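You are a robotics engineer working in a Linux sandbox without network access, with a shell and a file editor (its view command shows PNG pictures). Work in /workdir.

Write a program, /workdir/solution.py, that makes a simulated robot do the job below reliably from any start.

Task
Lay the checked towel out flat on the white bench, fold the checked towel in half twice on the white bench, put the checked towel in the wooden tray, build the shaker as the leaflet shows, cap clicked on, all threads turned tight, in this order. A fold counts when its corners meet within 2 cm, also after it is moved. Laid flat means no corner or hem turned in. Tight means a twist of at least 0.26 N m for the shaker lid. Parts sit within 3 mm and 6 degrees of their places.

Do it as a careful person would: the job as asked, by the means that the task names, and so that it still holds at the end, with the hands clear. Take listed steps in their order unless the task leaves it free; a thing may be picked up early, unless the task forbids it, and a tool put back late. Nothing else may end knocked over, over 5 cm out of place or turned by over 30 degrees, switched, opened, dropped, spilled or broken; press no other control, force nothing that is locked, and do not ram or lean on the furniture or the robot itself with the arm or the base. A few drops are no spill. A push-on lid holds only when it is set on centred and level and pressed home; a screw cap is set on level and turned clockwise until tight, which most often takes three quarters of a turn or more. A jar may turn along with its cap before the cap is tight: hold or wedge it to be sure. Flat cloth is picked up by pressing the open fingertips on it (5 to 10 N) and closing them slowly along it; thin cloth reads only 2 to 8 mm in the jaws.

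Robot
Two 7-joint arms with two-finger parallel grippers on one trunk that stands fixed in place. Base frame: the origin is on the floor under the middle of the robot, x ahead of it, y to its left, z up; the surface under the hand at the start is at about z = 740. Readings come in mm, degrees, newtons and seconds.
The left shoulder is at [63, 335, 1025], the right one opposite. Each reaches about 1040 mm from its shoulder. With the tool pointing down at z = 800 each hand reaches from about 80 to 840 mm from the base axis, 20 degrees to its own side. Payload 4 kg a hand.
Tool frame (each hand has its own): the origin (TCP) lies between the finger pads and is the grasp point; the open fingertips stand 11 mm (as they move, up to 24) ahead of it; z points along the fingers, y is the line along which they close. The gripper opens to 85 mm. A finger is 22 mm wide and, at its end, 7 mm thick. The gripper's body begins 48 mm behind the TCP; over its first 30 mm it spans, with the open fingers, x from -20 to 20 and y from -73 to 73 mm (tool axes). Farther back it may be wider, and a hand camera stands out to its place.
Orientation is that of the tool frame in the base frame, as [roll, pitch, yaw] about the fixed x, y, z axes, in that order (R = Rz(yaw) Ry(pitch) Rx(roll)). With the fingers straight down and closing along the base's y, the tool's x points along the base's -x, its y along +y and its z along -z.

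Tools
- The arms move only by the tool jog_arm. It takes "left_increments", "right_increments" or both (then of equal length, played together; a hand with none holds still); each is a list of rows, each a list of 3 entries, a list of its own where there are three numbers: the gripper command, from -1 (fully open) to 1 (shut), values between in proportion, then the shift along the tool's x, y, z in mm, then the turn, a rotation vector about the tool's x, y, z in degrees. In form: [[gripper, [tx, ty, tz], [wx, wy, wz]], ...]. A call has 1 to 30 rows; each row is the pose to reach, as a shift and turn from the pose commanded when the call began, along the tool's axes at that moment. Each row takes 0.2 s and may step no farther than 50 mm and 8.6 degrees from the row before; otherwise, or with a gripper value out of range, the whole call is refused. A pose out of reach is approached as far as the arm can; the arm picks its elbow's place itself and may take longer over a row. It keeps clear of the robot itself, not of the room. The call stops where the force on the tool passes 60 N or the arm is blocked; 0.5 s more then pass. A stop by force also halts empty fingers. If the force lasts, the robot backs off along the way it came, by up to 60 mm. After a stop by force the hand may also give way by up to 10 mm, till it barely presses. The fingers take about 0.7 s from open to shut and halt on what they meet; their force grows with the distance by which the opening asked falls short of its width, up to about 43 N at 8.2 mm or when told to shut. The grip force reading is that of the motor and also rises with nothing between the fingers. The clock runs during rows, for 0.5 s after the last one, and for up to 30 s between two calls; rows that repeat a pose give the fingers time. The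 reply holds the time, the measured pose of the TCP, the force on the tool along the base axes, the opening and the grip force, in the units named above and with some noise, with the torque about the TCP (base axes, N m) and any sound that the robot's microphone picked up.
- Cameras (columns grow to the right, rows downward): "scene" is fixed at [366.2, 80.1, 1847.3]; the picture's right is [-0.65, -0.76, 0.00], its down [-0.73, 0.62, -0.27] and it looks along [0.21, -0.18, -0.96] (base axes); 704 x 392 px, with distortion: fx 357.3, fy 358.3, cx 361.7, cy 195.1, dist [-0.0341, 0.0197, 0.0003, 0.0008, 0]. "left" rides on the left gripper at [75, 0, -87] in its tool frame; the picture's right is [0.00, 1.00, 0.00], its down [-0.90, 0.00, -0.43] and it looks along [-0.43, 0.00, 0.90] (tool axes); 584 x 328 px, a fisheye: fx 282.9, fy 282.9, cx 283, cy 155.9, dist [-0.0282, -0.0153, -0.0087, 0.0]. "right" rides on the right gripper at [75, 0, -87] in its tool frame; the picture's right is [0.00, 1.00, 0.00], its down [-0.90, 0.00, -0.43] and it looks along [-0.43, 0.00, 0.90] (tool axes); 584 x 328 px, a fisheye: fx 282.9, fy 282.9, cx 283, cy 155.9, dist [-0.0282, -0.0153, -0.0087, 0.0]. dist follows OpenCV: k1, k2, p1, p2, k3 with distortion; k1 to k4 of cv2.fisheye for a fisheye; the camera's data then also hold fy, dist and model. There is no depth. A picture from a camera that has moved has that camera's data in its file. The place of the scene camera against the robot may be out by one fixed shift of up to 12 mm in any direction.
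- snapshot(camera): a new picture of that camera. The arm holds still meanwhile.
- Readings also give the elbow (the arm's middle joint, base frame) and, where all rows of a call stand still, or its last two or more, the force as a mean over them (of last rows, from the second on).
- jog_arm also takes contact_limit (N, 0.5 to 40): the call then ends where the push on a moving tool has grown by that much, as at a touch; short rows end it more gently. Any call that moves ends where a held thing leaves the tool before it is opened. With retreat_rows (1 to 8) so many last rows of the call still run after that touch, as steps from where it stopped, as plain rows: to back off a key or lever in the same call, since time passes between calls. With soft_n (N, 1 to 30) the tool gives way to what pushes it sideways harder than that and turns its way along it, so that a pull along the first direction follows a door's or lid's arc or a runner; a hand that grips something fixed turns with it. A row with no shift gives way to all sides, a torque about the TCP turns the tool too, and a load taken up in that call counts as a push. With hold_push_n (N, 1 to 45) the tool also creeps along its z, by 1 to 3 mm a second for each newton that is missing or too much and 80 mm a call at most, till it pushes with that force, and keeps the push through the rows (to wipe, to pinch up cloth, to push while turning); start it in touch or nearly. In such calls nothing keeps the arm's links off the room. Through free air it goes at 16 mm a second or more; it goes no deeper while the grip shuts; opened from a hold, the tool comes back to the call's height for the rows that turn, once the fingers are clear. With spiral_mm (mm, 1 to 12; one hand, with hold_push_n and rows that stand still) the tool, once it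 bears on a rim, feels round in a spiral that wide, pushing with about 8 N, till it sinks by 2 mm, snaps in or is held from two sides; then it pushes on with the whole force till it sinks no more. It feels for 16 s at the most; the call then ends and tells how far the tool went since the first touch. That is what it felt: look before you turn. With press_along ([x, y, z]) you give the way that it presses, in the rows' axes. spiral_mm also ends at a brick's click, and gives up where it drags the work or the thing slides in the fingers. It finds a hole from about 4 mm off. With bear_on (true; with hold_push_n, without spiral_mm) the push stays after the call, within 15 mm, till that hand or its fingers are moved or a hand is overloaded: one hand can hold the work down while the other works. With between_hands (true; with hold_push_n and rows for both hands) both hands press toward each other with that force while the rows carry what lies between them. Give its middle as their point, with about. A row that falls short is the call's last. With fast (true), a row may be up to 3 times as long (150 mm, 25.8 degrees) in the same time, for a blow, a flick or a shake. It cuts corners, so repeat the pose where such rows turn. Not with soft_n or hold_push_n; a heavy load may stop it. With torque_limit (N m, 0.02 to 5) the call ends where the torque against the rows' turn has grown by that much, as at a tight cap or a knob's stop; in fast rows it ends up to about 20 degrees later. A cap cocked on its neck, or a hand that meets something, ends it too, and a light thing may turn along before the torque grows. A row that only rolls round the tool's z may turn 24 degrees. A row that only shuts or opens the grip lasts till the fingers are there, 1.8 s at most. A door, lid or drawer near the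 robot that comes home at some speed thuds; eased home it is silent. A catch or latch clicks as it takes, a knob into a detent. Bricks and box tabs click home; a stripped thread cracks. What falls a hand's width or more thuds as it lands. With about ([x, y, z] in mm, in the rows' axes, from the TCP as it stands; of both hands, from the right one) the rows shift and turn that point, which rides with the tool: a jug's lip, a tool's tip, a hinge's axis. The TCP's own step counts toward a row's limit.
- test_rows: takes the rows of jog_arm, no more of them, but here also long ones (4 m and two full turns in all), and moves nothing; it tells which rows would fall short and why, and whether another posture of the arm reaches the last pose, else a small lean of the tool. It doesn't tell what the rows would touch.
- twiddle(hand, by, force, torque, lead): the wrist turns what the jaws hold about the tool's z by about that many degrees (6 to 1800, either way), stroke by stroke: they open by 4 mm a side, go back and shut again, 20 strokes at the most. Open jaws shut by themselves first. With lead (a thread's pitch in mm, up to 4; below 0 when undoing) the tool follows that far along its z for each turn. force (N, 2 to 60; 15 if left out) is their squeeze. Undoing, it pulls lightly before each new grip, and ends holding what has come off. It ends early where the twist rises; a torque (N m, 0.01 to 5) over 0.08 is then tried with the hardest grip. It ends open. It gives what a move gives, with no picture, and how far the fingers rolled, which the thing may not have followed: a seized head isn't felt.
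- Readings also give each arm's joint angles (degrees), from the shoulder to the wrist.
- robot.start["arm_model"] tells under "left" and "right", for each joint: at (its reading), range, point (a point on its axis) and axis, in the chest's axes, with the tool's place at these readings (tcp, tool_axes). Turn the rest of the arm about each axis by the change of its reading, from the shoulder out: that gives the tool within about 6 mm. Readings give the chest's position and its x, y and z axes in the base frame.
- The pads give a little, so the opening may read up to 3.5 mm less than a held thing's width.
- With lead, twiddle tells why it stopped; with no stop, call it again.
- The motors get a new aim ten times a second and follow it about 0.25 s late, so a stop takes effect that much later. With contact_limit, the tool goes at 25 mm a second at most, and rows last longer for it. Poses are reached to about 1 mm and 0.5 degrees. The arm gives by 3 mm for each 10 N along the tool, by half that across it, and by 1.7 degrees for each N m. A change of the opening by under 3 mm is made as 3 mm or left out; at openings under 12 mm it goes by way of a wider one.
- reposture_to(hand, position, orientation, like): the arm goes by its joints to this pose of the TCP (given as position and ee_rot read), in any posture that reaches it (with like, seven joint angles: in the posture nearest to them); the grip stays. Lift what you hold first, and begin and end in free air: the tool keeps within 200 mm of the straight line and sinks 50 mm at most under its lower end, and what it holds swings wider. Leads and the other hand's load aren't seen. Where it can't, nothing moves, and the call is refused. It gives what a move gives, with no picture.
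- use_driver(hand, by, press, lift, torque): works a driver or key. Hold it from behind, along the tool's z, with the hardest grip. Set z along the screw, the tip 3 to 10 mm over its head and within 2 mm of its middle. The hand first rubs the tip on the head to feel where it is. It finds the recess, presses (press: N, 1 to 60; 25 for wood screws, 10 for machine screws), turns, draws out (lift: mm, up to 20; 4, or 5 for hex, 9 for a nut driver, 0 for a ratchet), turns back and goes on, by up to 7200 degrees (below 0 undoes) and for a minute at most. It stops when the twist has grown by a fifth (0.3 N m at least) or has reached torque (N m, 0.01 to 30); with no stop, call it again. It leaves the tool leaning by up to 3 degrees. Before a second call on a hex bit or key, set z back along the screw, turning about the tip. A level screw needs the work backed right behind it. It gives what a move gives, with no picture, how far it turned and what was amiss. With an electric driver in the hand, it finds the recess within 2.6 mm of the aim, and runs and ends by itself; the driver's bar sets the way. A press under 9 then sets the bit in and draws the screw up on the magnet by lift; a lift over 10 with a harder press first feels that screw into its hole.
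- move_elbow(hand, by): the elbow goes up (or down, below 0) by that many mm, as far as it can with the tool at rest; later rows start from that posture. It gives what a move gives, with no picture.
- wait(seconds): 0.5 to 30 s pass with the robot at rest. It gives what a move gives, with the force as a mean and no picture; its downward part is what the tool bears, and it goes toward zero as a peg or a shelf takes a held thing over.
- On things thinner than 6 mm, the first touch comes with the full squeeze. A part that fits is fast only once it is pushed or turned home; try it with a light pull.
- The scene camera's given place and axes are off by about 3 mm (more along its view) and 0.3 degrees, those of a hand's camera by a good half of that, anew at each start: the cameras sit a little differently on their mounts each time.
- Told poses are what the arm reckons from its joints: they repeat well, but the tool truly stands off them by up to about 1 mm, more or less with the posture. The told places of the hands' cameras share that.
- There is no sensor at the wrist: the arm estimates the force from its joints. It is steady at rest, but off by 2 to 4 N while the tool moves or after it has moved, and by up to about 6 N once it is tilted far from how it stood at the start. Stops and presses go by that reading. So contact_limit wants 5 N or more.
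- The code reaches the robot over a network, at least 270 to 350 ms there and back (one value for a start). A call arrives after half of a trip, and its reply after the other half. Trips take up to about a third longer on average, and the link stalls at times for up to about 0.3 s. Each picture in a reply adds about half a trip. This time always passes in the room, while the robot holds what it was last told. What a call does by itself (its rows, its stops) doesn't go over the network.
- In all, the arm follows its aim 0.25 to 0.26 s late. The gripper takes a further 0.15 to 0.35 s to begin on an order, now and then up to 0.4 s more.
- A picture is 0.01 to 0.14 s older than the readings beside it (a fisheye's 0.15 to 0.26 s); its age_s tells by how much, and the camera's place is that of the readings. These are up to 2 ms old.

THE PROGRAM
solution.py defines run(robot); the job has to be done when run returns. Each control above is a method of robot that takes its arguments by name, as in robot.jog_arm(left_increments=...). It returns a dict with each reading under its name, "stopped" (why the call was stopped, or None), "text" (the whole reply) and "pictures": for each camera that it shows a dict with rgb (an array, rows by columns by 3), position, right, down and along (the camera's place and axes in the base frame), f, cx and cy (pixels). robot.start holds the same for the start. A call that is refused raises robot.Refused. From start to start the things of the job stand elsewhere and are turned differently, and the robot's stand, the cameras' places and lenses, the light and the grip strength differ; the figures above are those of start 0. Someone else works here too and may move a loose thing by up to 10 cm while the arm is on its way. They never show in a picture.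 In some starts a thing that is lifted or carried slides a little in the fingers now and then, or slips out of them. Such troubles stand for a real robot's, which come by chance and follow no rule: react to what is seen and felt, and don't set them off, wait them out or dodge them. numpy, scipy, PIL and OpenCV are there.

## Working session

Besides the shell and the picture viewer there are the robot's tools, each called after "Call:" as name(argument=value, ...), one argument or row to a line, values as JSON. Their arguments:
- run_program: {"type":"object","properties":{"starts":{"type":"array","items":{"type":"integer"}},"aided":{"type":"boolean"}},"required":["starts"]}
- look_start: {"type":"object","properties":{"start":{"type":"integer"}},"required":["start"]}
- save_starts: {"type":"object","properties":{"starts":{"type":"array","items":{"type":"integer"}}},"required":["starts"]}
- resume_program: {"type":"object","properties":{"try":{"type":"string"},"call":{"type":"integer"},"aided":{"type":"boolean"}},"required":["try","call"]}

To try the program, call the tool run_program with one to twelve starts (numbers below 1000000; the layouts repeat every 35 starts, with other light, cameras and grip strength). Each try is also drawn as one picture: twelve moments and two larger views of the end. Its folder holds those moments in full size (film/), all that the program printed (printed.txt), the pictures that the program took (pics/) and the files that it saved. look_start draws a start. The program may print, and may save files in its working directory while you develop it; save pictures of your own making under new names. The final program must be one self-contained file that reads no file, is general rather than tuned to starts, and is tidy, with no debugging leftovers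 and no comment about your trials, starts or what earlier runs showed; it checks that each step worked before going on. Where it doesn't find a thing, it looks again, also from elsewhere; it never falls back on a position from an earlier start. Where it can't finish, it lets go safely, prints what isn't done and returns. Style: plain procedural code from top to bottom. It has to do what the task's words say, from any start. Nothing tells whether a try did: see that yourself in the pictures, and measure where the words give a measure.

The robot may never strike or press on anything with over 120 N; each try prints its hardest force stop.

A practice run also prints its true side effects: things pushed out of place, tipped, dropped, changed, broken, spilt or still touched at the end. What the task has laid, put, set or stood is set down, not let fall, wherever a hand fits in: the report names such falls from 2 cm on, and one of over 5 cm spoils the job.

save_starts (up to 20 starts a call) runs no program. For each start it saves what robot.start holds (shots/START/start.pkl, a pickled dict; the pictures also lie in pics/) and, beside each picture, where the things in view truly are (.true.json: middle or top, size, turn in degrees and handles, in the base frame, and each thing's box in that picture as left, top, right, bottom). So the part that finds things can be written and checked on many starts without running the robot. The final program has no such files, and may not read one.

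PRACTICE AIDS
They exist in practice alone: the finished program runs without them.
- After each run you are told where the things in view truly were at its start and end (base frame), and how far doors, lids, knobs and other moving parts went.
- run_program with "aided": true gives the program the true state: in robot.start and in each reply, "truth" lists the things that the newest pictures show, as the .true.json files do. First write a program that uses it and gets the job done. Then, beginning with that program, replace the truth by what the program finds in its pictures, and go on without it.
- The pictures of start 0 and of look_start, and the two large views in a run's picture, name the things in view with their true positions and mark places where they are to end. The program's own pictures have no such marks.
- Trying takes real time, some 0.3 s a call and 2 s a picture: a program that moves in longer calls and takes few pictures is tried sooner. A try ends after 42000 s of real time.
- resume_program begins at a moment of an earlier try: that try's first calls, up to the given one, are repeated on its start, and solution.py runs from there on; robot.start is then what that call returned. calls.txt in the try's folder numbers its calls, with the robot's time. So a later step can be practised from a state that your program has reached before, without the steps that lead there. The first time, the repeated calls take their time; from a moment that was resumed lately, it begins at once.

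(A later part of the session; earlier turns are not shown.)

Call:
run_program(
  starts=[1179,1180,1181,1182,1183,1184,1185,1186,1187,1188,1189,1205],
)

```text
start 1179: the program ran to its end; ended at 759 s after 294 calls; force stops 0; side effects: none; picture: runs/062_start1179/film.png
truly, at the start (base frame, mm): checked towel middle [504.0, -170.0, 743.0], its own corners [[297.0, -7.0, 744.0], [536.0, -179.0, 743.0], [673.0, -348.0, 741.0], [438.0, -153.0, 742.0]], 57% lying open; white bench top [630.0, 160.0, 740.0], turned -90.0 degrees; linen tray top [548.0, 128.0, 746.0], turned -99.0 degrees; shaker bottle middle [550.0, -448.0, 823.0], turned -90.0 degrees; wire mixing ball middle [370.0, -368.0, 768.0], turned -90.0 degrees; strainer middle [647.0, -388.0, 759.0], turned 102.0 degrees; carry ring middle [467.0, -454.0, 752.0], turned 168.0 degrees; shaker lid middle [375.0, -457.0, 767.0], turned -180.0 degrees; spout cap middle [680.0, -467.0, 750.0], turned -64.0 degrees; wooden tray middle [548.0, 128.0, 752.0], turned -99.0 degrees; grey draining board middle [460.0, -410.0, 746.0], turned -90.0 degrees
truly, at the end (base frame, mm): checked towel middle [538.0, 149.0, 755.0], its own corners [[446.0, 61.0, 756.0], [483.0, 120.0, 747.0], [415.0, 103.0, 747.0], [435.0, 80.0, 749.0]], 26% lying open; white bench top [630.0, 160.0, 740.0], turned -90.0 degrees; linen tray top [551.0, 149.0, 746.0], turned -99.0 degrees; shaker bottle middle [528.0, -149.0, 815.0], turned -97.0 degrees; carry ring middle [515.0, -153.0, 868.0], turned 113.0 degrees; shaker lid middle [528.0, -149.0, 893.0], turned 136.0 degrees; spout cap middle [528.0, -149.0, 906.0], turned -66.0 degrees; wooden tray middle [551.0, 149.0, 752.0], turned -99.0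 degrees; grey draining board middle [461.0, -411.0, 746.0], turned -91.0 degrees; shaker leaflet middle [844.0, -267.0, 873.0], turned -87.0 degrees; pink t-shirt middle [471.0, 433.0, 773.0], its own corners (two of the hem, then the upper outer ends) [[466.0, 435.0, 768.0], [470.0, 407.0, 741.0], [489.0, 482.0, 741.0], [515.0, 334.0, 741.0]], the middle of its top edge [543.0, 423.0, 742.0], 18% lying open
The towel lies folded in the tray and the shaker is built.

start 1180: the program ran to its end; ended at 666 s after 258 calls; force stops 0; side effects: none; picture: runs/062_start1180/film.png
truly, at the start (base frame, mm): checked towel middle [604.0, -170.0, 743.0], its own corners [[397.0, -7.0, 744.0], [636.0, -179.0, 743.0], [773.0, -348.0, 741.0], [538.0, -153.0, 742.0]], 57% lying open; white bench top [730.0, 160.0, 740.0], turned -90.0 degrees; linen tray top [691.0, 117.0, 746.0], turned -90.0 degrees; shaker bottle middle [661.0, -399.0, 823.0], turned -93.0 degrees; wire mixing ball middle [474.0, -396.0, 767.0], turned 52.0 degrees; strainer middle [560.0, -368.0, 767.0], turned -90.0 degrees; carry ring middle [558.0, -452.0, 752.0], turned -90.0 degrees; shaker lid middle [435.0, -493.0, 764.0], turned -42.0 degrees; spout cap middle [767.0, -429.0, 750.0], turned 146.0 degrees; grey draining board middle [560.0, -410.0, 746.0], turned -90.0 degrees; wooden tray middle [691.0, 117.0, 752.0], turned -90.0 degrees
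truly, at the end (base frame, mm): checked towel middle [695.0, 145.0, 750.0], its own corners [[579.0, 83.0, 753.0], [589.0, 80.0, 747.0], [588.0, 74.0, 749.0], [581.0, 79.0, 750.0]], 28% lying open; white bench top [730.0, 160.0, 740.0], turned -90.0 degrees; linen tray top [692.0, 153.0, 746.0], turned -90.0 degrees; shaker bottle middle [580.0, -147.0, 815.0], turned -99.0 degrees; carry ring middle [593.0, -148.0, 868.0], turned -97.0 degrees; shaker lid middle [580.0, -147.0, 893.0], turned -48.0 degrees; spout cap middle [580.0, -147.0, 906.0], turned 145.0 degrees; wooden tray middle [692.0, 153.0, 752.0], turned -90.0 degrees; grey draining board middle [560.0, -408.0, 746.0], turned -91.0 degrees; shaker leaflet middle [942.0, -296.0, 873.0], turned -94.0 degrees; pink t-shirt middle [571.0, 433.0, 773.0], its own corners (two of the hem, then the upper outer ends) [[566.0, 435.0, 768.0], [570.0, 407.0, 741.0], [589.0, 482.0, 741.0], [615.0, 334.0, 741.0]], the middle of its top edge [643.0, 423.0, 742.0], 18% lying open
The towel lies folded in the tray and the shaker is built.

start 1181: the program ran to its end; ended at 611 s after 234 calls; force stops 0; side effects: none; picture: runs/062_start1181/film.png
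truly, at the start (base frame, mm): checked towel middle [604.0, -170.0, 743.0], its own corners [[397.0, -7.0, 744.0], [636.0, -179.0, 743.0], [773.0, -348.0, 741.0], [538.0, -153.0, 742.0]], 57% lying open; white bench top [730.0, 160.0, 740.0], turned -90.0 degrees; linen tray top [629.0, 145.0, 746.0], turned -72.0 degrees; shaker bottle middle [647.0, -391.0, 823.0], turned -14.0 degrees; wire mixing ball middle [472.0, -365.0, 768.0], turned -90.0 degrees; strainer middle [562.0, -365.0, 767.0], turned -90.0 degrees; carry ring middle [558.0, -485.0, 752.0], turned -104.0 degrees; shaker lid middle [422.0, -439.0, 766.0], turned -97.0 degrees; spout cap middle [749.0, -394.0, 750.0], turned -164.0 degrees; wooden tray middle [629.0, 145.0, 752.0], turned -72.0 degrees; grey draining board middle [562.0, -407.0, 746.0], turned -90.0 degrees
truly, at the end (base frame, mm): checked towel middle [623.0, 170.0, 750.0], its own corners [[529.0, 80.0, 753.0], [532.0, 81.0, 747.0], [535.0, 78.0, 748.0], [534.0, 75.0, 752.0]], 27% lying open; white bench top [730.0, 160.0, 740.0], turned -90.0 degrees; linen tray top [617.0, 182.0, 746.0], turned -72.0 degrees; shaker bottle middle [580.0, -152.0, 815.0], turned -12.0 degrees; carry ring middle [592.0, -159.0, 868.0], turned -118.0 degrees; shaker lid middle [580.0, -152.0, 893.0], turned -108.0 degrees; spout cap middle [580.0, -152.0, 906.0], turned -165.0 degrees; wooden tray middle [617.0, 182.0, 752.0], turned -72.0 degrees; grey draining board middle [562.0, -408.0, 746.0], turned -90.0 degrees; shaker leaflet middle [950.0, -254.0, 873.0], turned -90.0 degrees; pink t-shirt middle [571.0, 433.0, 773.0], its own corners (two of the hem, then the upper outer ends) [[566.0, 434.0, 768.0], [570.0, 407.0, 741.0], [589.0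, 482.0, 741.0], [615.0, 334.0, 741.0]], the middle of its top edge [643.0, 423.0, 742.0], 18% lying open
The towel lies folded in the tray and the shaker is built.

start 1182: the program ran to its end; ended at 614 s after 229 calls; force stops 0; side effects: none; picture: runs/062_start1182/film.png
truly, at the start (base frame, mm): checked towel middle [604.0, -70.0, 743.0], its own corners [[397.0, 93.0, 744.0], [636.0, -79.0, 743.0], [773.0, -248.0, 741.0], [538.0, -53.0, 742.0]], 57% lying open; white bench top [730.0, 260.0, 740.0], turned -90.0 degrees; linen tray top [641.0, 288.0, 746.0], turned -82.0 degrees; shaker bottle middle [646.0, -350.0, 823.0], turned -88.0 degrees; wire mixing ball middle [464.0, -275.0, 768.0], turned -88.0 degrees; strainer middle [554.0, -272.0, 767.0], turned -88.0 degrees; carry ring middle [555.0, -356.0, 752.0], turned -88.0 degrees; shaker lid middle [404.0, -349.0, 764.0], turned 65.0 degrees; spout cap middle [828.0, -359.0, 750.0], turned -16.0 degrees; grey draining board middle [555.0, -314.0, 746.0], turned -88.0 degrees
truly, at the end (base frame, mm): checked towel middle [628.0, 265.0, 751.0], its own corners [[514.0, 199.0, 753.0], [528.0, 189.0, 747.0], [527.0, 192.0, 748.0], [530.0, 175.0, 751.0]], 27% lying open; white bench top [730.0, 260.0, 740.0], turned -90.0 degrees; linen tray top [641.0, 288.0, 746.0], turned -82.0 degrees; shaker bottle middle [581.0, -50.0, 815.0], turned -89.0 degrees; carry ring middle [595.0, -49.0, 868.0], turned -89.0 degrees; shaker lid middle [581.0, -50.0, 893.0], turned 65.0 degrees; spout cap middle [581.0, -50.0, 906.0], turned -16.0 degrees; wooden tray middle [641.0, 288.0, 752.0], turned -82.0 degrees; grey draining board middle [555.0, -315.0, 746.0], turned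 -88.0 degrees; shaker leaflet middle [946.0, -88.0, 873.0], turned -92.0 degrees; pink t-shirt middle [571.0, 533.0, 773.0], its own corners (two of the hem, then the upper outer ends) [[566.0, 534.0, 768.0], [570.0, 507.0, 741.0], [589.0, 582.0, 741.0], [615.0, 434.0, 741.0]], the middle of its top edge [643.0, 523.0, 742.0], 18% lying open
The towel lies folded in the tray and the shaker is built.

start 1183: the program ran to its end; ended at 718 s after 275 calls; force stops 0; side effects: none; picture: runs/062_start1183/film.png
truly, at the start (base frame, mm): checked towel middle [554.0, -170.0, 743.0], its own corners [[347.0, -7.0, 744.0], [586.0, -179.0, 743.0], [723.0, -348.0, 741.0], [488.0, -153.0, 742.0]], 57% lying open; white bench top [680.0, 160.0, 740.0], turned -90.0 degrees; linen tray top [634.0, 162.0, 746.0], turned -85.0 degrees; shaker bottle middle [642.0, -491.0, 823.0], turned -156.0 degrees; wire mixing ball middle [436.0, -371.0, 768.0], turned -93.0 degrees; strainer middle [525.0, -376.0, 767.0], turned -93.0 degrees; carry ring middle [534.0, -471.0, 752.0], turned -151.0 degrees; shaker lid middle [423.0, -454.0, 767.0], turned -93.0 degrees; spout cap middle [635.0, -402.0, 758.0], turned -159.0 degrees; grey draining board middle [523.0, -418.0, 746.0], turned -93.0 degrees
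truly, at the end (base frame, mm): checked towel middle [631.0, 156.0, 750.0], its own corners [[527.0, 79.0, 752.0], [525.0, 81.0, 747.0], [526.0, 80.0, 748.0], [532.0, 71.0, 751.0]], 27% lying open; white bench top [680.0, 160.0, 740.0], turned -90.0 degrees; linen tray top [634.0, 166.0, 746.0], turned -85.0 degrees; shaker bottle middle [580.0, -143.0, 815.0], turned 19.0 degrees; carry ring middle [590.0, -152.0, 868.0], turned -138.0 degrees; shaker lid middle [580.0, -143.0, 893.0], turned -121.0 degrees; spout cap middle [580.0, -143.0, 906.0], turned -151.0 degrees; wooden tray middle [634.0, 166.0, 752.0], turned -85.0 degrees; shaker leaflet middle [886.0, -196.0, 873.0], turned -93.0 degrees; grey draining board middle [523.0, -418.0, 746.0], turned -93.0 degrees; pink t-shirt middle [521.0, 433.0, 773.0], its own corners (two of the hem, then the upper outer ends) [[516.0, 435.0, 768.0], [520.0, 407.0, 741.0], [539.0, 482.0, 741.0], [565.0, 334.0, 741.0]], the middle of its top edge [593.0, 423.0, 742.0], 18% lying open
The towel lies folded in the tray and the shaker is built.

start 1184: the program ran to its end; ended at 841 s after 326 calls; force stops 0; side effects: none; picture: runs/062_start1184/film.png
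truly, at the start (base frame, mm): checked towel middle [604.0, -70.0, 743.0], its own corners [[397.0, 93.0, 744.0], [636.0, -79.0, 743.0], [773.0, -248.0, 741.0], [538.0, -53.0, 742.0]], 57% lying open; white bench top [730.0, 260.0, 740.0], turned -90.0 degrees; linen tray top [630.0, 257.0, 746.0], turned -111.0 degrees; shaker bottle middle [789.0, -308.0, 798.0], turned 90.0 degrees; wire mixing ball middle [428.0, -280.0, 767.0], turned 150.0 degrees; strainer middle [560.0, -268.0, 767.0], turned -90.0 degrees; carry ring middle [558.0, -352.0, 752.0], turned -90.0 degrees; shaker lid middle [465.0, -398.0, 766.0], turned 96.0 degrees; spout cap middle [811.0, -362.0, 750.0], turned -10.0 degrees; grey draining board middle [560.0, -310.0, 746.0], turned -90.0 degrees
truly, at the end (base frame, mm): checked towel middle [631.0, 256.0, 750.0], its own corners [[504.0, 236.0, 751.0], [504.0, 241.0, 747.0], [505.0, 236.0, 748.0], [502.0, 232.0, 749.0]], 27% lying open; white bench top [730.0, 260.0, 740.0], turned -90.0 degrees; linen tray top [635.0, 268.0, 746.0], turned -111.0 degrees; shaker bottle middle [580.0, -55.0, 815.0], turned 88.0 degrees; carry ring middle [592.0, -57.0, 868.0], turned -99.0 degrees; shaker lid middle [580.0, -55.0, 893.0], turned 90.0 degrees; spout cap middle [580.0, -55.0, 906.0], turned -2.0 degrees; wooden tray middle [635.0, 268.0, 752.0], turned -111.0 degrees; grey draining board middle [560.0, -312.0, 746.0], turned -91.0 degrees; shaker leaflet middle [947.0, -108.0, 873.0], turned -95.0 degrees; pink t-shirt middle [571.0, 533.0, 773.0], its own corners (two of the hem, then the upper outer ends) [[566.0, 535.0, 768.0], [570.0, 507.0, 741.0], [589.0, 582.0, 741.0], [615.0, 434.0, 741.0]], the middle of its top edge [643.0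, 523.0, 742.0], 18% lying open
The towel lies folded in the tray and the shaker is built.

start 1185: the program ran to its end; ended at 666 s after 244 calls; force stops 0; side effects: none; picture: runs/062_start1185/film.png
truly, at the start (base frame, mm): checked towel middle [454.0, -120.0, 743.0], its own corners [[247.0, 43.0, 744.0], [486.0, -129.0, 743.0], [623.0, -298.0, 741.0], [388.0, -103.0, 742.0]], 57% lying open; white bench top [580.0, 210.0, 740.0], turned -90.0 degrees; linen tray top [418.0, 215.0, 746.0], turned -101.0 degrees; shaker bottle middle [499.0, -418.0, 823.0], turned -95.0 degrees; wire mixing ball middle [321.0, -233.0, 759.0], turned -136.0 degrees; strainer middle [584.0, -320.0, 759.0], turned -178.0 degrees; carry ring middle [415.0, -433.0, 752.0], turned -176.0 degrees; shaker lid middle [312.0, -402.0, 767.0], turned -90.0 degrees; spout cap middle [394.0, -337.0, 758.0], turned 34.0 degrees; grey draining board middle [410.0, -360.0, 746.0], turned -90.0 degrees; wooden tray middle [418.0, 215.0, 752.0], turned -101.0 degrees; shaker leaflet middle [756.0, -185.0, 873.0], turned -90.0 degrees
truly, at the end (base frame, mm): checked towel middle [403.0, 212.0, 750.0], its own corners [[281.0, 170.0, 756.0], [285.0, 170.0, 747.0], [281.0, 164.0, 748.0], [281.0, 163.0, 751.0]], 27% lying open; white bench top [580.0, 210.0, 740.0], turned -90.0 degrees; linen tray top [418.0, 215.0, 746.0], turned -101.0 degrees; shaker bottle middle [482.0, -102.0, 815.0], turned -101.0 degrees; carry ring middle [494.0, -109.0, 868.0], turned -121.0 degrees; shaker lid middle [482.0, -102.0, 893.0], turned -108.0 degrees; spout cap middle [482.0, -102.0, 906.0], turned 35.0 degrees; wooden tray middle [418.0, 215.0, 752.0], turned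 -101.0 degrees; grey draining board middle [410.0, -360.0, 746.0], turned -90.0 degrees; shaker leaflet middle [791.0, -186.0, 873.0], turned -90.0 degrees; pink t-shirt middle [421.0, 483.0, 773.0], its own corners (two of the hem, then the upper outer ends) [[416.0, 485.0, 768.0], [420.0, 457.0, 741.0], [439.0, 532.0, 741.0], [465.0, 384.0, 741.0]], the middle of its top edge [493.0, 473.0, 742.0], 18% lying open
The towel lies folded in the tray and the shaker is built.

start 1186: the program ran to its end; ended at 606 s after 227 calls; force stops 0; side effects: none; picture: runs/062_start1186/film.png
truly, at the start (base frame, mm): checked towel middle [554.0, -170.0, 743.0], its own corners [[347.0, -7.0, 744.0], [586.0, -179.0, 743.0], [723.0, -348.0, 741.0], [488.0, -153.0, 742.0]], 57% lying open; white bench top [680.0, 160.0, 740.0], turned -90.0 degrees; linen tray top [576.0, 198.0, 746.0], turned -85.0 degrees; shaker bottle middle [639.0, -455.0, 823.0], turned 165.0 degrees; wire mixing ball middle [420.0, -368.0, 768.0], turned -90.0 degrees; strainer middle [510.0, -368.0, 767.0], turned -90.0 degrees; carry ring middle [508.0, -452.0, 752.0], turned -90.0 degrees; shaker lid middle [395.0, -501.0, 764.0], turned -113.0 degrees; spout cap middle [497.0, -516.0, 750.0], turned 53.0 degrees; wooden tray middle [576.0, 198.0, 752.0], turned -85.0 degrees; grey draining board middle [510.0, -410.0, 746.0], turned -90.0 degrees
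truly, at the end (base frame, mm): checked towel middle [582.0, 185.0, 751.0], its own corners [[470.0, 115.0, 751.0], [478.0, 112.0, 747.0], [473.0, 111.0, 748.0], [474.0, 110.0, 750.0]], 27% lying open; white bench top [680.0, 160.0, 740.0], turned -90.0 degrees; linen tray top [576.0, 198.0, 746.0], turned -85.0 degrees; shaker bottle middle [581.0, -148.0, 815.0], turned 166.0 degrees; carry ring middle [593.0, -141.0, 868.0], turned -62.0 degrees; shaker lid middle [581.0, -148.0, 893.0], turned -114.0 degrees; spout cap middle [581.0, -148.0, 906.0], turned 52.0 degrees; wooden tray middle [576.0, 198.0, 752.0], turned -85.0 degrees; grey draining board middle [510.0, -410.0, 746.0], turned -90.0 degrees; shaker leaflet middle [905.0, -261.0, 873.0], turned -91.0 degrees; pink t-shirt middle [521.0, 433.0, 773.0], its own corners (two of the hem, then the upper outer ends) [[516.0, 434.0, 768.0], [520.0, 407.0, 741.0], [539.0, 482.0, 741.0], [565.0, 334.0, 741.0]], the middle of its top edge [593.0, 423.0, 742.0], 18% lying open
The towel lies folded in the tray and the shaker is built.

start 1187: the program ran to its end; ended at 599 s after 225 calls; force stops 0; side effects: none; picture: runs/062_start1187/film.png
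truly, at the start (base frame, mm): checked towel middle [604.0, -70.0, 743.0], its own corners [[397.0, 93.0, 744.0], [636.0, -79.0, 743.0], [773.0, -248.0, 741.0], [538.0, -53.0, 742.0]], 57% lying open; white bench top [730.0, 260.0, 740.0], turned -90.0 degrees; linen tray top [579.0, 275.0, 746.0], turned -90.0 degrees; shaker bottle middle [646.0, -355.0, 823.0], turned -89.0 degrees; wire mixing ball middle [764.0, -311.0, 759.0], turned -144.0 degrees; strainer middle [554.0, -277.0, 767.0], turned -89.0 degrees; carry ring middle [526.0, -375.0, 752.0], turned -179.0 degrees; shaker lid middle [419.0, -389.0, 764.0], turned 117.0 degrees; spout cap middle [494.0, -284.0, 758.0], turned -5.0 degrees; grey draining board middle [555.0, -319.0, 746.0], turned -89.0 degrees
truly, at the end (base frame, mm): checked towel middle [579.0, 265.0, 750.0], its own corners [[466.0, 200.0, 754.0], [465.0, 203.0, 747.0], [466.0, 200.0, 748.0], [469.0, 195.0, 751.0]], 27% lying open; white bench top [730.0, 260.0, 740.0], turned -90.0 degrees; linen tray top [579.0, 275.0, 746.0], turned -90.0 degrees; shaker bottle middle [580.0, -51.0, 815.0], turned -89.0 degrees; carry ring middle [592.0, -58.0, 868.0], turned -119.0 degrees; shaker lid middle [580.0, -51.0, 893.0], turned 109.0 degrees; spout cap middle [580.0, -51.0, 906.0], turned -3.0 degrees; wooden tray middle [579.0, 275.0, 752.0], turned -90.0 degrees; grey draining board middle [555.0, -319.0, 746.0], turned -89.0 degrees; shaker leaflet middle [942.0, -125.0, 873.0], turned -90.0 degrees; pink t-shirt middle [571.0, 533.0, 773.0], its own corners (two of the hem, then the upper outer ends) [[566.0, 535.0, 768.0], [570.0, 507.0, 741.0], [589.0, 582.0, 741.0], [615.0, 434.0, 741.0]], the middle of its top edge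 [643.0, 523.0, 742.0], 18% lying open
The towel lies folded in the tray and the shaker is built.

start 1188: the program ran to its end; ended at 781 s after 299 calls; force stops 0; side effects: none; picture: runs/062_start1188/film.png
truly, at the start (base frame, mm): checked towel middle [604.0, -220.0, 743.0], its own corners [[397.0, -57.0, 744.0], [636.0, -229.0, 743.0], [773.0, -398.0, 741.0], [538.0, -203.0, 742.0]], 57% lying open; white bench top [730.0, 110.0, 740.0], turned -90.0 degrees; linen tray top [586.0, 129.0, 746.0], turned -101.0 degrees; shaker bottle middle [791.0, -436.0, 800.0], turned 98.0 degrees; wire mixing ball middle [470.0, -418.0, 768.0], turned -90.0 degrees; strainer middle [560.0, -418.0, 767.0], turned -90.0 degrees; carry ring middle [604.0, -504.0, 752.0], turned -3.0 degrees; shaker lid middle [455.0, -548.0, 766.0], turned 99.0 degrees; spout cap middle [744.0, -534.0, 750.0], turned -38.0 degrees; wooden tray middle [586.0, 129.0, 752.0], turned -101.0 degrees; pink t-shirt middle [571.0, 383.0, 773.0], its own corners (two of the hem, then the upper outer ends) [[566.0, 385.0, 768.0], [570.0, 357.0, 741.0], [589.0, 432.0, 741.0], [615.0, 284.0, 741.0]], the middle of its top edge [643.0, 373.0, 742.0], 18% lying open
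truly, at the end (base frame, mm): checked towel middle [586.0, 120.0, 751.0], its own corners [[463.0, 87.0, 754.0], [464.0, 79.0, 747.0], [464.0, 77.0, 748.0], [461.0, 81.0, 750.0]], 28% lying open; white bench top [730.0, 110.0, 740.0], turned -90.0 degrees; linen tray top [586.0, 129.0, 746.0], turned -101.0 degrees; shaker bottle middle [453.0, -197.0, 815.0], turned 80.0 degrees; carry ring middle [464.0, -192.0, 868.0], turned -64.0 degrees; shaker lid middle [453.0, -197.0, 893.0], turned 92.0 degrees; spout cap middle [559.0, -298.0, 750.0], turned -130.0 degrees; grey draining board middle [556.0, -461.0, 746.0], turned -90.0 degrees; wooden tray middle [586.0, 129.0, 752.0], turned -101.0 degrees; shaker leaflet middle [946.0, -313.0, 873.0], turned -92.0 degrees
The right hand could not be drawn back.
Stopped: an arm met something on its way. Not done: building the shaker.

start 1189: the program ran to its end; ended at 679 s after 253 calls; force stops 0; side effects: none; picture: runs/062_start1189/film.png
truly, at the start (base frame, mm): checked towel middle [604.0, -70.0, 743.0], its own corners [[397.0, 93.0, 744.0], [636.0, -79.0, 743.0], [773.0, -248.0, 741.0], [538.0, -53.0, 742.0]], 57% lying open; white bench top [730.0, 260.0, 740.0], turned -90.0 degrees; linen tray top [663.0, 295.0, 746.0], turned -90.0 degrees; shaker bottle middle [677.0, -331.0, 823.0], turned 180.0 degrees; wire mixing ball middle [470.0, -268.0, 768.0], turned -90.0 degrees; strainer middle [560.0, -268.0, 767.0], turned -90.0 degrees; carry ring middle [533.0, -394.0, 751.0], turned -104.0 degrees; shaker lid middle [422.0, -365.0, 765.0], turned -90.0 degrees; grey draining board middle [560.0, -310.0, 746.0], turned -90.0 degrees
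truly, at the end (base frame, mm): checked towel middle [665.0, 286.0, 751.0], its own corners [[547.0, 233.0, 753.0], [553.0, 225.0, 747.0], [550.0, 224.0, 749.0], [548.0, 222.0, 750.0]], 27% lying open; white bench top [730.0, 260.0, 740.0], turned -90.0 degrees; linen tray top [663.0, 295.0, 746.0], turned -90.0 degrees; shaker bottle middle [581.0, -55.0, 815.0], turned 170.0 degrees; carry ring middle [592.0, -61.0, 868.0], turned -122.0 degrees; shaker lid middle [581.0, -55.0, 893.0], turned -117.0 degrees; spout cap middle [581.0, -55.0, 906.0], turned -22.0 degrees; wooden tray middle [663.0, 295.0, 752.0], turned -90.0 degrees; grey draining board middle [557.0, -324.0, 746.0], turned -85.0 degrees; shaker leaflet middle [943.0, -196.0, 873.0], turned -91.0 degrees; pink t-shirt middle [571.0, 533.0, 773.0], its own corners (two of the hem, then the upper outer ends) [[566.0, 534.0, 768.0], [570.0, 507.0, 741.0], [589.0, 582.0, 741.0], [615.0, 434.0, 741.0]], the middle of its top edge [643.0, 523.0, 742.0], 18% lying open
The towel lies folded in the tray and the shaker is built.

start 1205: the program ran to its end; ended at 713 s after 274 calls; force stops 0; side effects: none; picture: runs/062_start1205/film.png
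truly, at the start (base frame, mm): checked towel middle [604.0, -170.0, 743.0], its own corners [[397.0, -7.0, 744.0], [636.0, -179.0, 743.0], [773.0, -348.0, 741.0], [538.0, -153.0, 742.0]], 57% lying open; white bench top [730.0, 160.0, 740.0], turned -90.0 degrees; linen tray top [640.0, 185.0, 746.0], turned -77.0 degrees; shaker bottle middle [650.0, -448.0, 823.0], turned -90.0 degrees; wire mixing ball middle [756.0, -411.0, 759.0], turned -92.0 degrees; strainer middle [560.0, -368.0, 767.0], turned -90.0 degrees; carry ring middle [558.0, -452.0, 752.0], turned -90.0 degrees; shaker lid middle [444.0, -499.0, 764.0], turned -94.0 degrees; spout cap middle [645.0, -368.0, 758.0], turned -90.0 degrees; grey draining board middle [560.0, -410.0, 746.0], turned -90.0 degrees; wooden tray middle [640.0, 185.0, 752.0], turned -77.0 degrees
truly, at the end (base frame, mm): checked towel middle [648.0, 172.0, 751.0], its own corners [[554.0, 84.0, 752.0], [549.0, 86.0, 747.0], [550.0, 84.0, 748.0], [556.0, 79.0, 751.0]], 27% lying open; white bench top [730.0, 160.0, 740.0], turned -90.0 degrees; linen tray top [640.0, 185.0, 746.0], turned -77.0 degrees; shaker bottle middle [509.0, -147.0, 815.0], turned -100.0 degrees; carry ring middle [523.0, -147.0, 868.0], turned -91.0 degrees; shaker lid middle [509.0, -147.0, 893.0], turned -93.0 degrees; spout cap middle [509.0, -147.0, 906.0], turned 3.0 degrees; wooden tray middle [640.0, 185.0, 752.0], turned -77.0 degrees; grey draining board middle [560.0, -410.0, 746.0], turned -90.0 degrees; pink t-shirt middle [571.0, 433.0, 773.0], its own corners (two of the hem, then the upper outer ends) [[566.0, 434.0, 768.0], [570.0, 407.0, 741.0], [589.0, 482.0, 741.0], [615.0, 334.0, 741.0]], the middle of its top edge [643.0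, 423.0, 742.0], 18% lying open
The towel lies folded in the tray and the shaker is built.
```

```bash
cd /workdir; for s in 1179 1182 1188; do ls runs/062_start$s/pics | grep png | sed 's/.png//' | tr '\n' ' '; echo; done; cat > /tmp/m.py <<'E'
import sys,glob,cv2,numpy as np
run,cols=sys.argv[1],int(sys.argv[2]); sc=float(sys.argv[3])
a=[]
for n in sys.argv[4:]:
    r=run
    if ':' in n: r,n=n.split(':')
    f=glob.glob(f'/workdir/runs/*{r}/pics/{int(n):03d}_*.png')[-1]
    im=cv2.resize(cv2.imread(f),None,fx=sc,fy=sc,interpolation=cv2.INTER_AREA); cv2.putText(im,n,(5,15),0,0.5,(0,255,255),1); a.append(im)
while len(a)%cols: a.append(a[0]*0)
cv2.imwrite('/tmp/v.png',np.vstack([np.hstack(a[i:i+cols]) for i in range(0,len(a),cols)]))
E
```

```text
000_left 000_right 000_scene 002_left 006_left 007_right 009_left 010_right 016_right 019_right 028_left 037_left 038_right 053_left 054_right 069_left 070_right 084_left 085_right 109_right 119_left 120_right 125_left 126_right 128_left 129_right 131_left 133_left 140_right 143_left 147_left 150_left 152_left 154_left 169_left 172_right 175_right 178_right 188_right 195_right 208_right 213_right 215_right 228_right 232_right 246_right 257_right 268_right 271_right 274_right 285_right 300_right 314_right 324_right 
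000_left 000_right 000_scene 002_left 008_left 009_right 023_left 025_right 040_left 041_right 057_left 058_right 076_right 089_left 090_right 095_left 096_right 098_left 099_right 101_left 104_left 111_right 113_left 118_left 121_left 123_left 125_left 134_left 137_left 139_left 154_left 157_right 160_right 163_right 173_right 181_right 193_right 207_right 210_right 223_right 234_right 249_right 260_right 
000_left 000_right 000_scene 002_left 009_left 010_right 012_left 014_right 020_right 023_right 035_left 036_right 050_left 051_right 067_left 068_right 082_left 083_right 101_right 114_left 115_right 120_left 121_right 123_left 124_right 126_left 128_left 135_right 138_left 142_left 145_left 147_left 162_left 165_right 168_right 171_right 185_right 198_right 216_right 226_right 234_right 246_right 257_right 260_right 272_right 275_right 280_right 294_right 305_right 320_right 328_right 330_right 
```

```bash
cd /workdir; python3 /tmp/m.py 062_start1179 3 0.8 84 109 133 140 147 150 152 154 169
```

```text
(no output)
```

View /tmp/v.png

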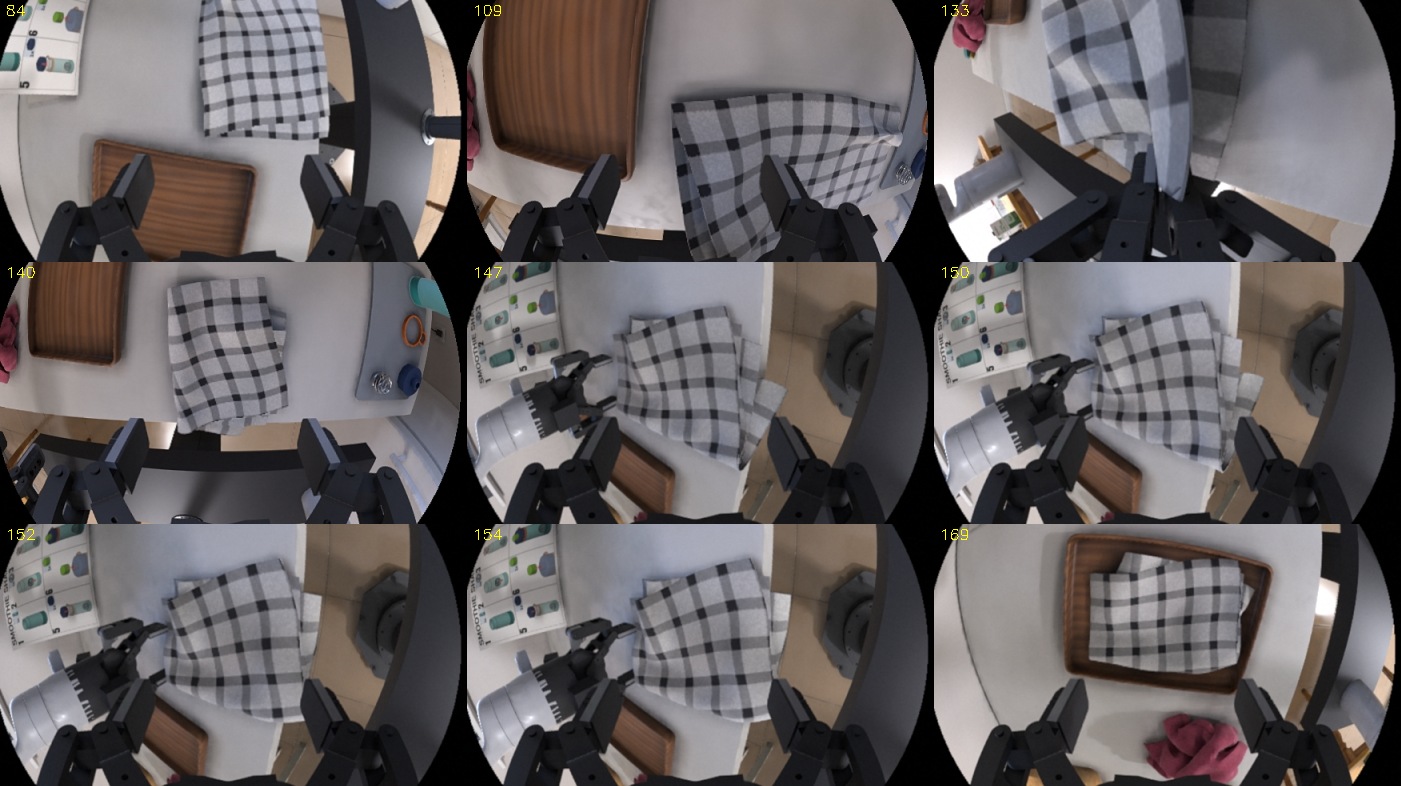

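```bash
cd /workdir; python3 /tmp/m.py 062_start1179 2 1 69 70 84 85; sed -n 55,85p runs/062_start1179/calls.txt | tr '\n' ';'; sed -n '/^def pinch(/,/^def check_held/p' src/c_towel.py; sed -n '/^def lattice/,/^def hem_reach/p' src/b_eyes.py
```

```text
55 140.0 s jog_arm;56 142.6 s jog_arm;57 146.2 s jog_arm;58 148.6 s jog_arm;59 152.0 s jog_arm;60 155.3 s jog_arm;61 158.2 s jog_arm;62 163.3 s jog_arm;63 166.3 s jog_arm;64 168.7 s jog_arm;65 168.9 s snapshot;66 169.4 s snapshot;67 173.5 s reposture_to;68 181.7 s reposture_to;69 184.1 s jog_arm;70 185.7 s jog_arm;71 187.0 s jog_arm;72 188.1 s jog_arm;73 191.1 s jog_arm;74 193.4 s jog_arm;75 197.4 s jog_arm;76 203.3 s jog_arm;77 204.4 s jog_arm;78 205.4 s jog_arm;79 208.4 s jog_arm;80 210.6 s jog_arm;81 214.7 s jog_arm;82 216.7 s jog_arm;83 218.1 s jog_arm;84 220.2 s jog_arm;85 222.2 s jog_arm;def pinch(spots, opening):
    """Presses the open fingertips on the cloth at {hand: (place, yaw)} and closes them along it."""
    aim.update({hand: (yaw, UPRIGHT) for hand, (place, yaw) in spots.items()})
    tilts = {hand: level_tilt(hand, np.r_[place, TOP + 8], yaw) for hand, (place, yaw) in spots.items()}
    log("    >> tilts", {hand: round(float(np.linalg.norm(t))) for hand, t in tilts.items()})  #dev
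    glide({hand: by_tips(hand, np.r_[place, TOP + 60], yaw, tilts[hand], opening) for hand, (place, yaw) in spots.items()})
    for opening in (opening, opening + 6, opening + 12):
        goals = {hand: by_tips(hand, np.r_[place, TOP + 8], yaw, tilts[hand], opening) for hand, (place, yaw) in spots.items()}
        play({hand: line(pos(hand), rot(hand), *goal, step=99, count=3) + [goal] * 2 for hand, goal in goals.items()})
        closing = [opening] * 3 + list(np.linspace(opening, 13, (opening - 8) // 5))
        bear({hand: [here(hand, g, rot(hand)[:, 2] * (tip_reach(opening) - tip_reach(g))) for g in closing] for hand in spots}, 7)
        clamp(list(spots))
        spots = {hand: spots[hand] for hand in spots if gap(hand) < 0.5}
        if not spots:
            return
        play({hand: [here(hand, opening + 6)] * 2 for hand in spots})
    raise Trouble("the fingers did not catch the towel")


def sweep(goals, count, power=1.0, yaws=None, tilt=None):
    """Carries pinched cloth to {hand: fingertips}, starting and ending softly. With a power over 1 it goes across early."""
    progress = np.cumsum(np.convolve(np.ones(count), np.ones(4))) / (4 * count)
    paths = {}
    for hand, goal in goals.items():
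        start, (yaw0, tilt0) = tip(hand), aim[hand]
        aim[hand] = yaw1, tilt1 = yaws[hand] if yaws else yaw0, tilt0 if tilt is None else tilt
        offset = turn_vector(rot(hand) @ by_tips(hand, start, yaw0, tilt0)[1].T)
        paths[hand] = []
        for s in progress:
            tips = start + (goal - start) * [1 - (1 - s) ** power, 1 - (1 - s) ** power, s]
            r = by_tips(hand, tips, yaw0 + (yaw1 - yaw0) * s, np.multiply(tilt0, 1 - s) + np.multiply(tilt1, s))[1]
            r = turn(offset * (1 - s)) @ r
            paths[hand].append((tips - 24 * r[:, 2], r, 0))
    play(paths)
    check_held(goals)


def check_held(hands):
def lattice(pics, z):
    """The largest patch of dark squares in rows and columns: {(row, column): place}, rows counted from the far one, columns from the right."""
    dots = []
    for pic in pics:
        for p in dark_checks(pic, z):
            twin = [k for k, q in enumerate(dots) if np.linalg.norm(p - q) < 14]
            if twin:
                dots[twin[0]] = (dots[twin[0]] + p) / 2
            else:
                dots.append(p)
    dots = np.array(dots).reshape(-1, 2)
    best, tried = {}, set()
    for seed in range(len(dots)):
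        d = dots - dots[seed]
        d = d[abs(np.linalg.norm(d, axis=1) - PITCH) < 5]
        if seed in tried or len(d) != 4:
            continue
        axes = np.array([d[d[:, 0].argmax()], d[d[:, 1].argmax()]])
        if abs(np.linalg.det(axes)) < 0.85 * PITCH ** 2 or axes[0, 0] < 0.85 * PITCH:
            continue
        cells, used, todo = {(0, 0): dots[seed]}, {seed}, [(0, 0)]
        for i, j in todo:
            for step in ((1, 0), (-1, 0), (0, 1), (0, -1)):
                cell = (i + step[0], j + step[1])
                miss = np.linalg.norm(dots - cells[i, j] - step @ axes, axis=1)
                k = miss.argmin()
                if cell not in cells and k not in used and miss[k] < 11:
                    cells[cell] = dots[k]
                    used.add(k)
                    todo.append(cell)
        tried |= used
        best = max(best, cells, key=len)
    if len(best) < 12:
        return {}
    index = np.array(list(best))
    right = max(range(index[:, 1].min(), index[:, 1].max()), key=lambda j: ((index[:, 1] >= j) & (index[:, 1] < j + 8)).sum() + 2 * (index[:, 1] == j).sum())
    far = max((i for i in index[:, 0] if (index[:, 0] == i).sum() >= 5), default=index[:, 0].max())
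    return {(far - i, j - right): p for (i, j), p in best.items() if i <= far and 0 <= j - right < 8}


def check_at(cells, row, column):
    """The place of a square, reckoned from the nearest ones seen, and the towel's two directions there."""
    index, places = np.array(list(cells), float), np.array(list(cells.values()))
    away = abs(index - [row, column]) @ [1, 1.5]
    weight = 1 / (1 + away[:, None] ** 2 / 9)
    axes = np.linalg.lstsq(np.c_[index, np.ones(len(index))] * weight, places * weight, rcond=None)[0][:2]
    k = away.argmin()
    return places[k] + ([row, column] - index[k]) @ axes, -unit(axes[0]), unit(axes[1])


def towel_outline(pics, centre, half):
    """Points of the bench that the towel covers."""
    points = grid(centre, half, TOP + 3, 2.0)
    dots = np.array([p for pic in pics for p in dark_checks(pic, TOP + 3)]).reshape(-1, 2)
    apart = np.linalg.norm(dots[:, None] - dots, axis=-1)
    dots = dots[(abs(apart - PITCH) < 6).sum(1) >= 2]
    cover = np.zeros(points.shape[:2], np.uint8)
    for i, j in np.int32((dots - points[0, 0, :2]) / 2):
        cv2.circle(cover, (j, i), 15, 1, -1)
    count, labels, stats, _ = cv2.connectedComponentsWithStats(cover)
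    if count < 2 or stats[1:, 4].max() < 5000:
        return None
    return points[labels == 1 + stats[1:, 4].argmax()][:, :2]


def line_strength(pics, origin, angle, xs, ys):
    """For lines across the bench at these distances from origin: the share of each that shows an edge."""
    x, y = np.meshgrid(xs, ys, indexing="ij")
    points = np.r_[origin, TOP] + x[..., None] * heading(angle) + y[..., None] * heading(angle + 90)
    shares = []
    for pic in pics:
        shade = cv2.GaussianBlur(np.log(sample(pic, points) + 0.1), (3, 5), 0)
        step = abs(np.gradient(shade, axis=0)).max(-1) / (xs[1] - xs[0])
        seen = np.isfinite(step)
        shares.append((np.where(seen, np.tanh(step / 0.03), 0).sum(1), seen.sum(1)))
    return sum(s[0] for s in shares) / np.maximum(sum(s[1] for s in shares), len(ys) / 2)


def front_edge(pics, y, near, far):
    """The x of the bench's front edge, between near and far: the last clear edge that runs right across."""
    found = []
    for pic in pics:
        xs = np.arange(near, far, 1.0)
        share = line_strength([pic], (0, y), 0, xs, np.arange(-130, 131, 3.0))
        if share.max() > 0.6:
            k = np.flatnonzero(share > 0.85 * share.max())[-1]
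            weight = np.maximum(share - 0.7 * share.max(), 0) * (abs(xs - xs[k]) < 9)
            found.append(weight @ xs / weight.sum())
    return np.mean(found) if found and np.ptp(found) < 12 else None


def leaflet_foot(pics, y, near, far):
    """The first long edge behind the work: a function that gives its x at any y."""
    xs = np.arange(near, far, 2.0)
    turns = np.arange(-24, 25, 1.5)
    share = np.array([line_strength(pics, (0, y) + heading(0)[:2] * near, a, xs - near, np.arange(-150, 151, 5.0)) for a in turns])
    if share.max() < 0.33:
        return lambda at: far + 0 * at
    best = (np.diff(share) ** 2).sum(1).argmax()
    x = xs[np.flatnonzero(share[best] > 0.5 * share.max())[0]]
    a = math.radians(turns[best])
    return lambda at: near + (x - near) / math.cos(a) - math.tan(a) * (at - y)


def tray_pose(pics, centre, edge):
    """The middle of the tray and the heading of its long side."""
    points = grid(centre, 360, TOP + 20, 4.0)
    likes = np.array([sample(pic, points, hue(pic, "tray")) for pic in pics])
    seen = np.isfinite(likes) & (points[..., 0] > edge + 15)
    like = np.where(seen, 2 * likes - 1, 0).sum(0) / np.maximum(seen.sum(0), 1)
    plate = grid((0, 0), 200, 0, 4.0)
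    best = (0,)
    for angle in np.arange(-45, 45, 1.5):
        out = np.maximum(abs(plate @ heading(angle)) - 145, abs(plate @ heading(angle + 90)) - 110)
        kernel = np.clip(-out / 2, -1, 1) * (out < 16) * np.where(out < -16, 0.3, 1)
        score = cv2.filter2D(np.float32(like), -1, np.float32(kernel / abs(kernel).sum()), borderType=cv2.BORDER_CONSTANT)
        i, j = np.unravel_index(score.argmax(), score.shape)
        best = max(best, (score[i, j], angle, i, j))
    return (points[best[2:]][:2], best[1]) if best[0] > 0.3 else None


def hem_reach(pics, cells):
```

View /tmp/v.png

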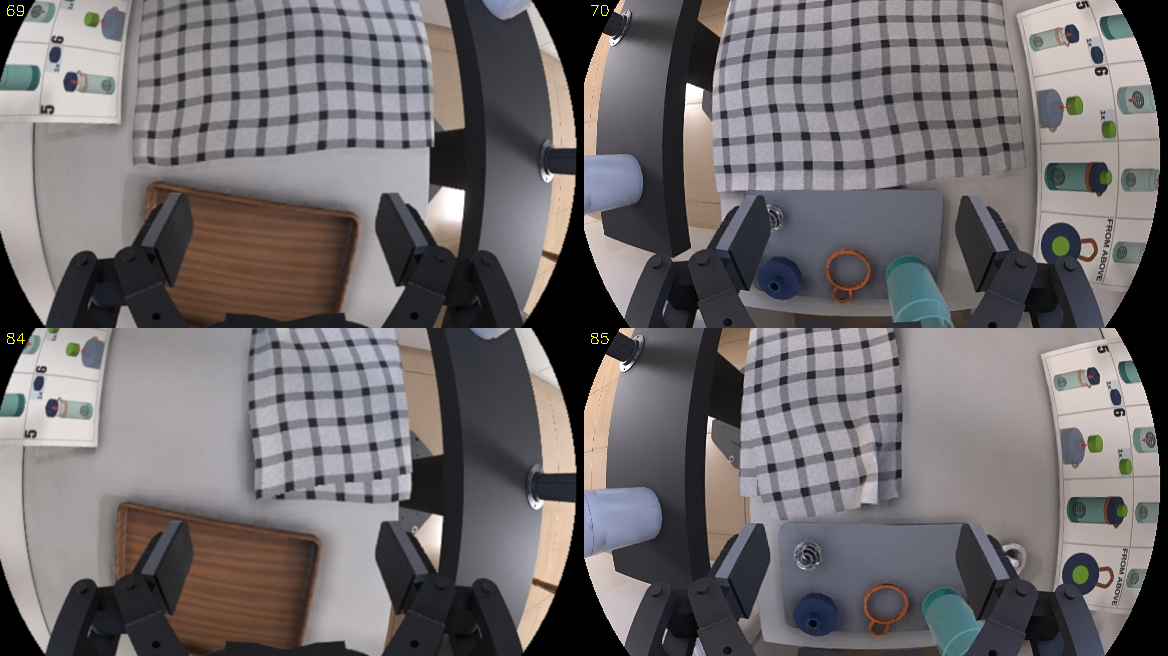

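```bash
cd /workdir; python3 /tmp/m.py 062_start1182 3 0.8 57 76 104 111 118 125 134 139 154; cp /tmp/v.png /tmp/v1.png; python3 /tmp/m.py 062_start1188 3 0.8 257 260 272 275 280 294 305 320 328 330;  sed -n '236,$p' runs/062_start1188/calls.txt | sed 's/jog_arm/j/;s/ s / /' | tr '\n' ';'
```

```text
236 560.0 reposture_to;237 562.0 j;238 568.1 j;239 569.4 j;240 571.4 j;241 575.1 j;242 580.7 j;243 584.0 j;244 585.9 j;245 587.5 j;246 590.9 reposture_to;247 592.5 j;248 592.9 snapshot;249 594.6 j;250 600.0 j;251 601.3 j;252 603.3 j;253 607.3 j;254 609.7 j;255 611.4 j;256 613.5 j;257 615.0 j;258 615.5 snapshot;259 617.4 j;260 623.6 j;261 624.9 j;262 627.0 j;263 630.5 j;264 635.0 j;265 636.8 j;266 696.8 twiddle;267 698.4 j;268 699.9 j;269 708.2 reposture_to;270 709.8 j;271 710.2 snapshot;272 711.9 j;273 717.9 j;274 719.2 j;275 721.3 j;276 724.8 j;277 726.9 j;278 728.5 j;279 728.9 snapshot;280 730.1 j;281 730.5 snapshot;282 736.4 reposture_to;283 737.8 j;284 744.1 j;285 745.4 j;286 747.1 j;287 749.4 j;288 750.5 j;289 762.0 reposture_to;290 767.8 j;291 769.2 j;292 770.9 j;293 773.2 j;294 775.0 j;295 777.0 j;296 778.6 j;297 780.5 j;
```

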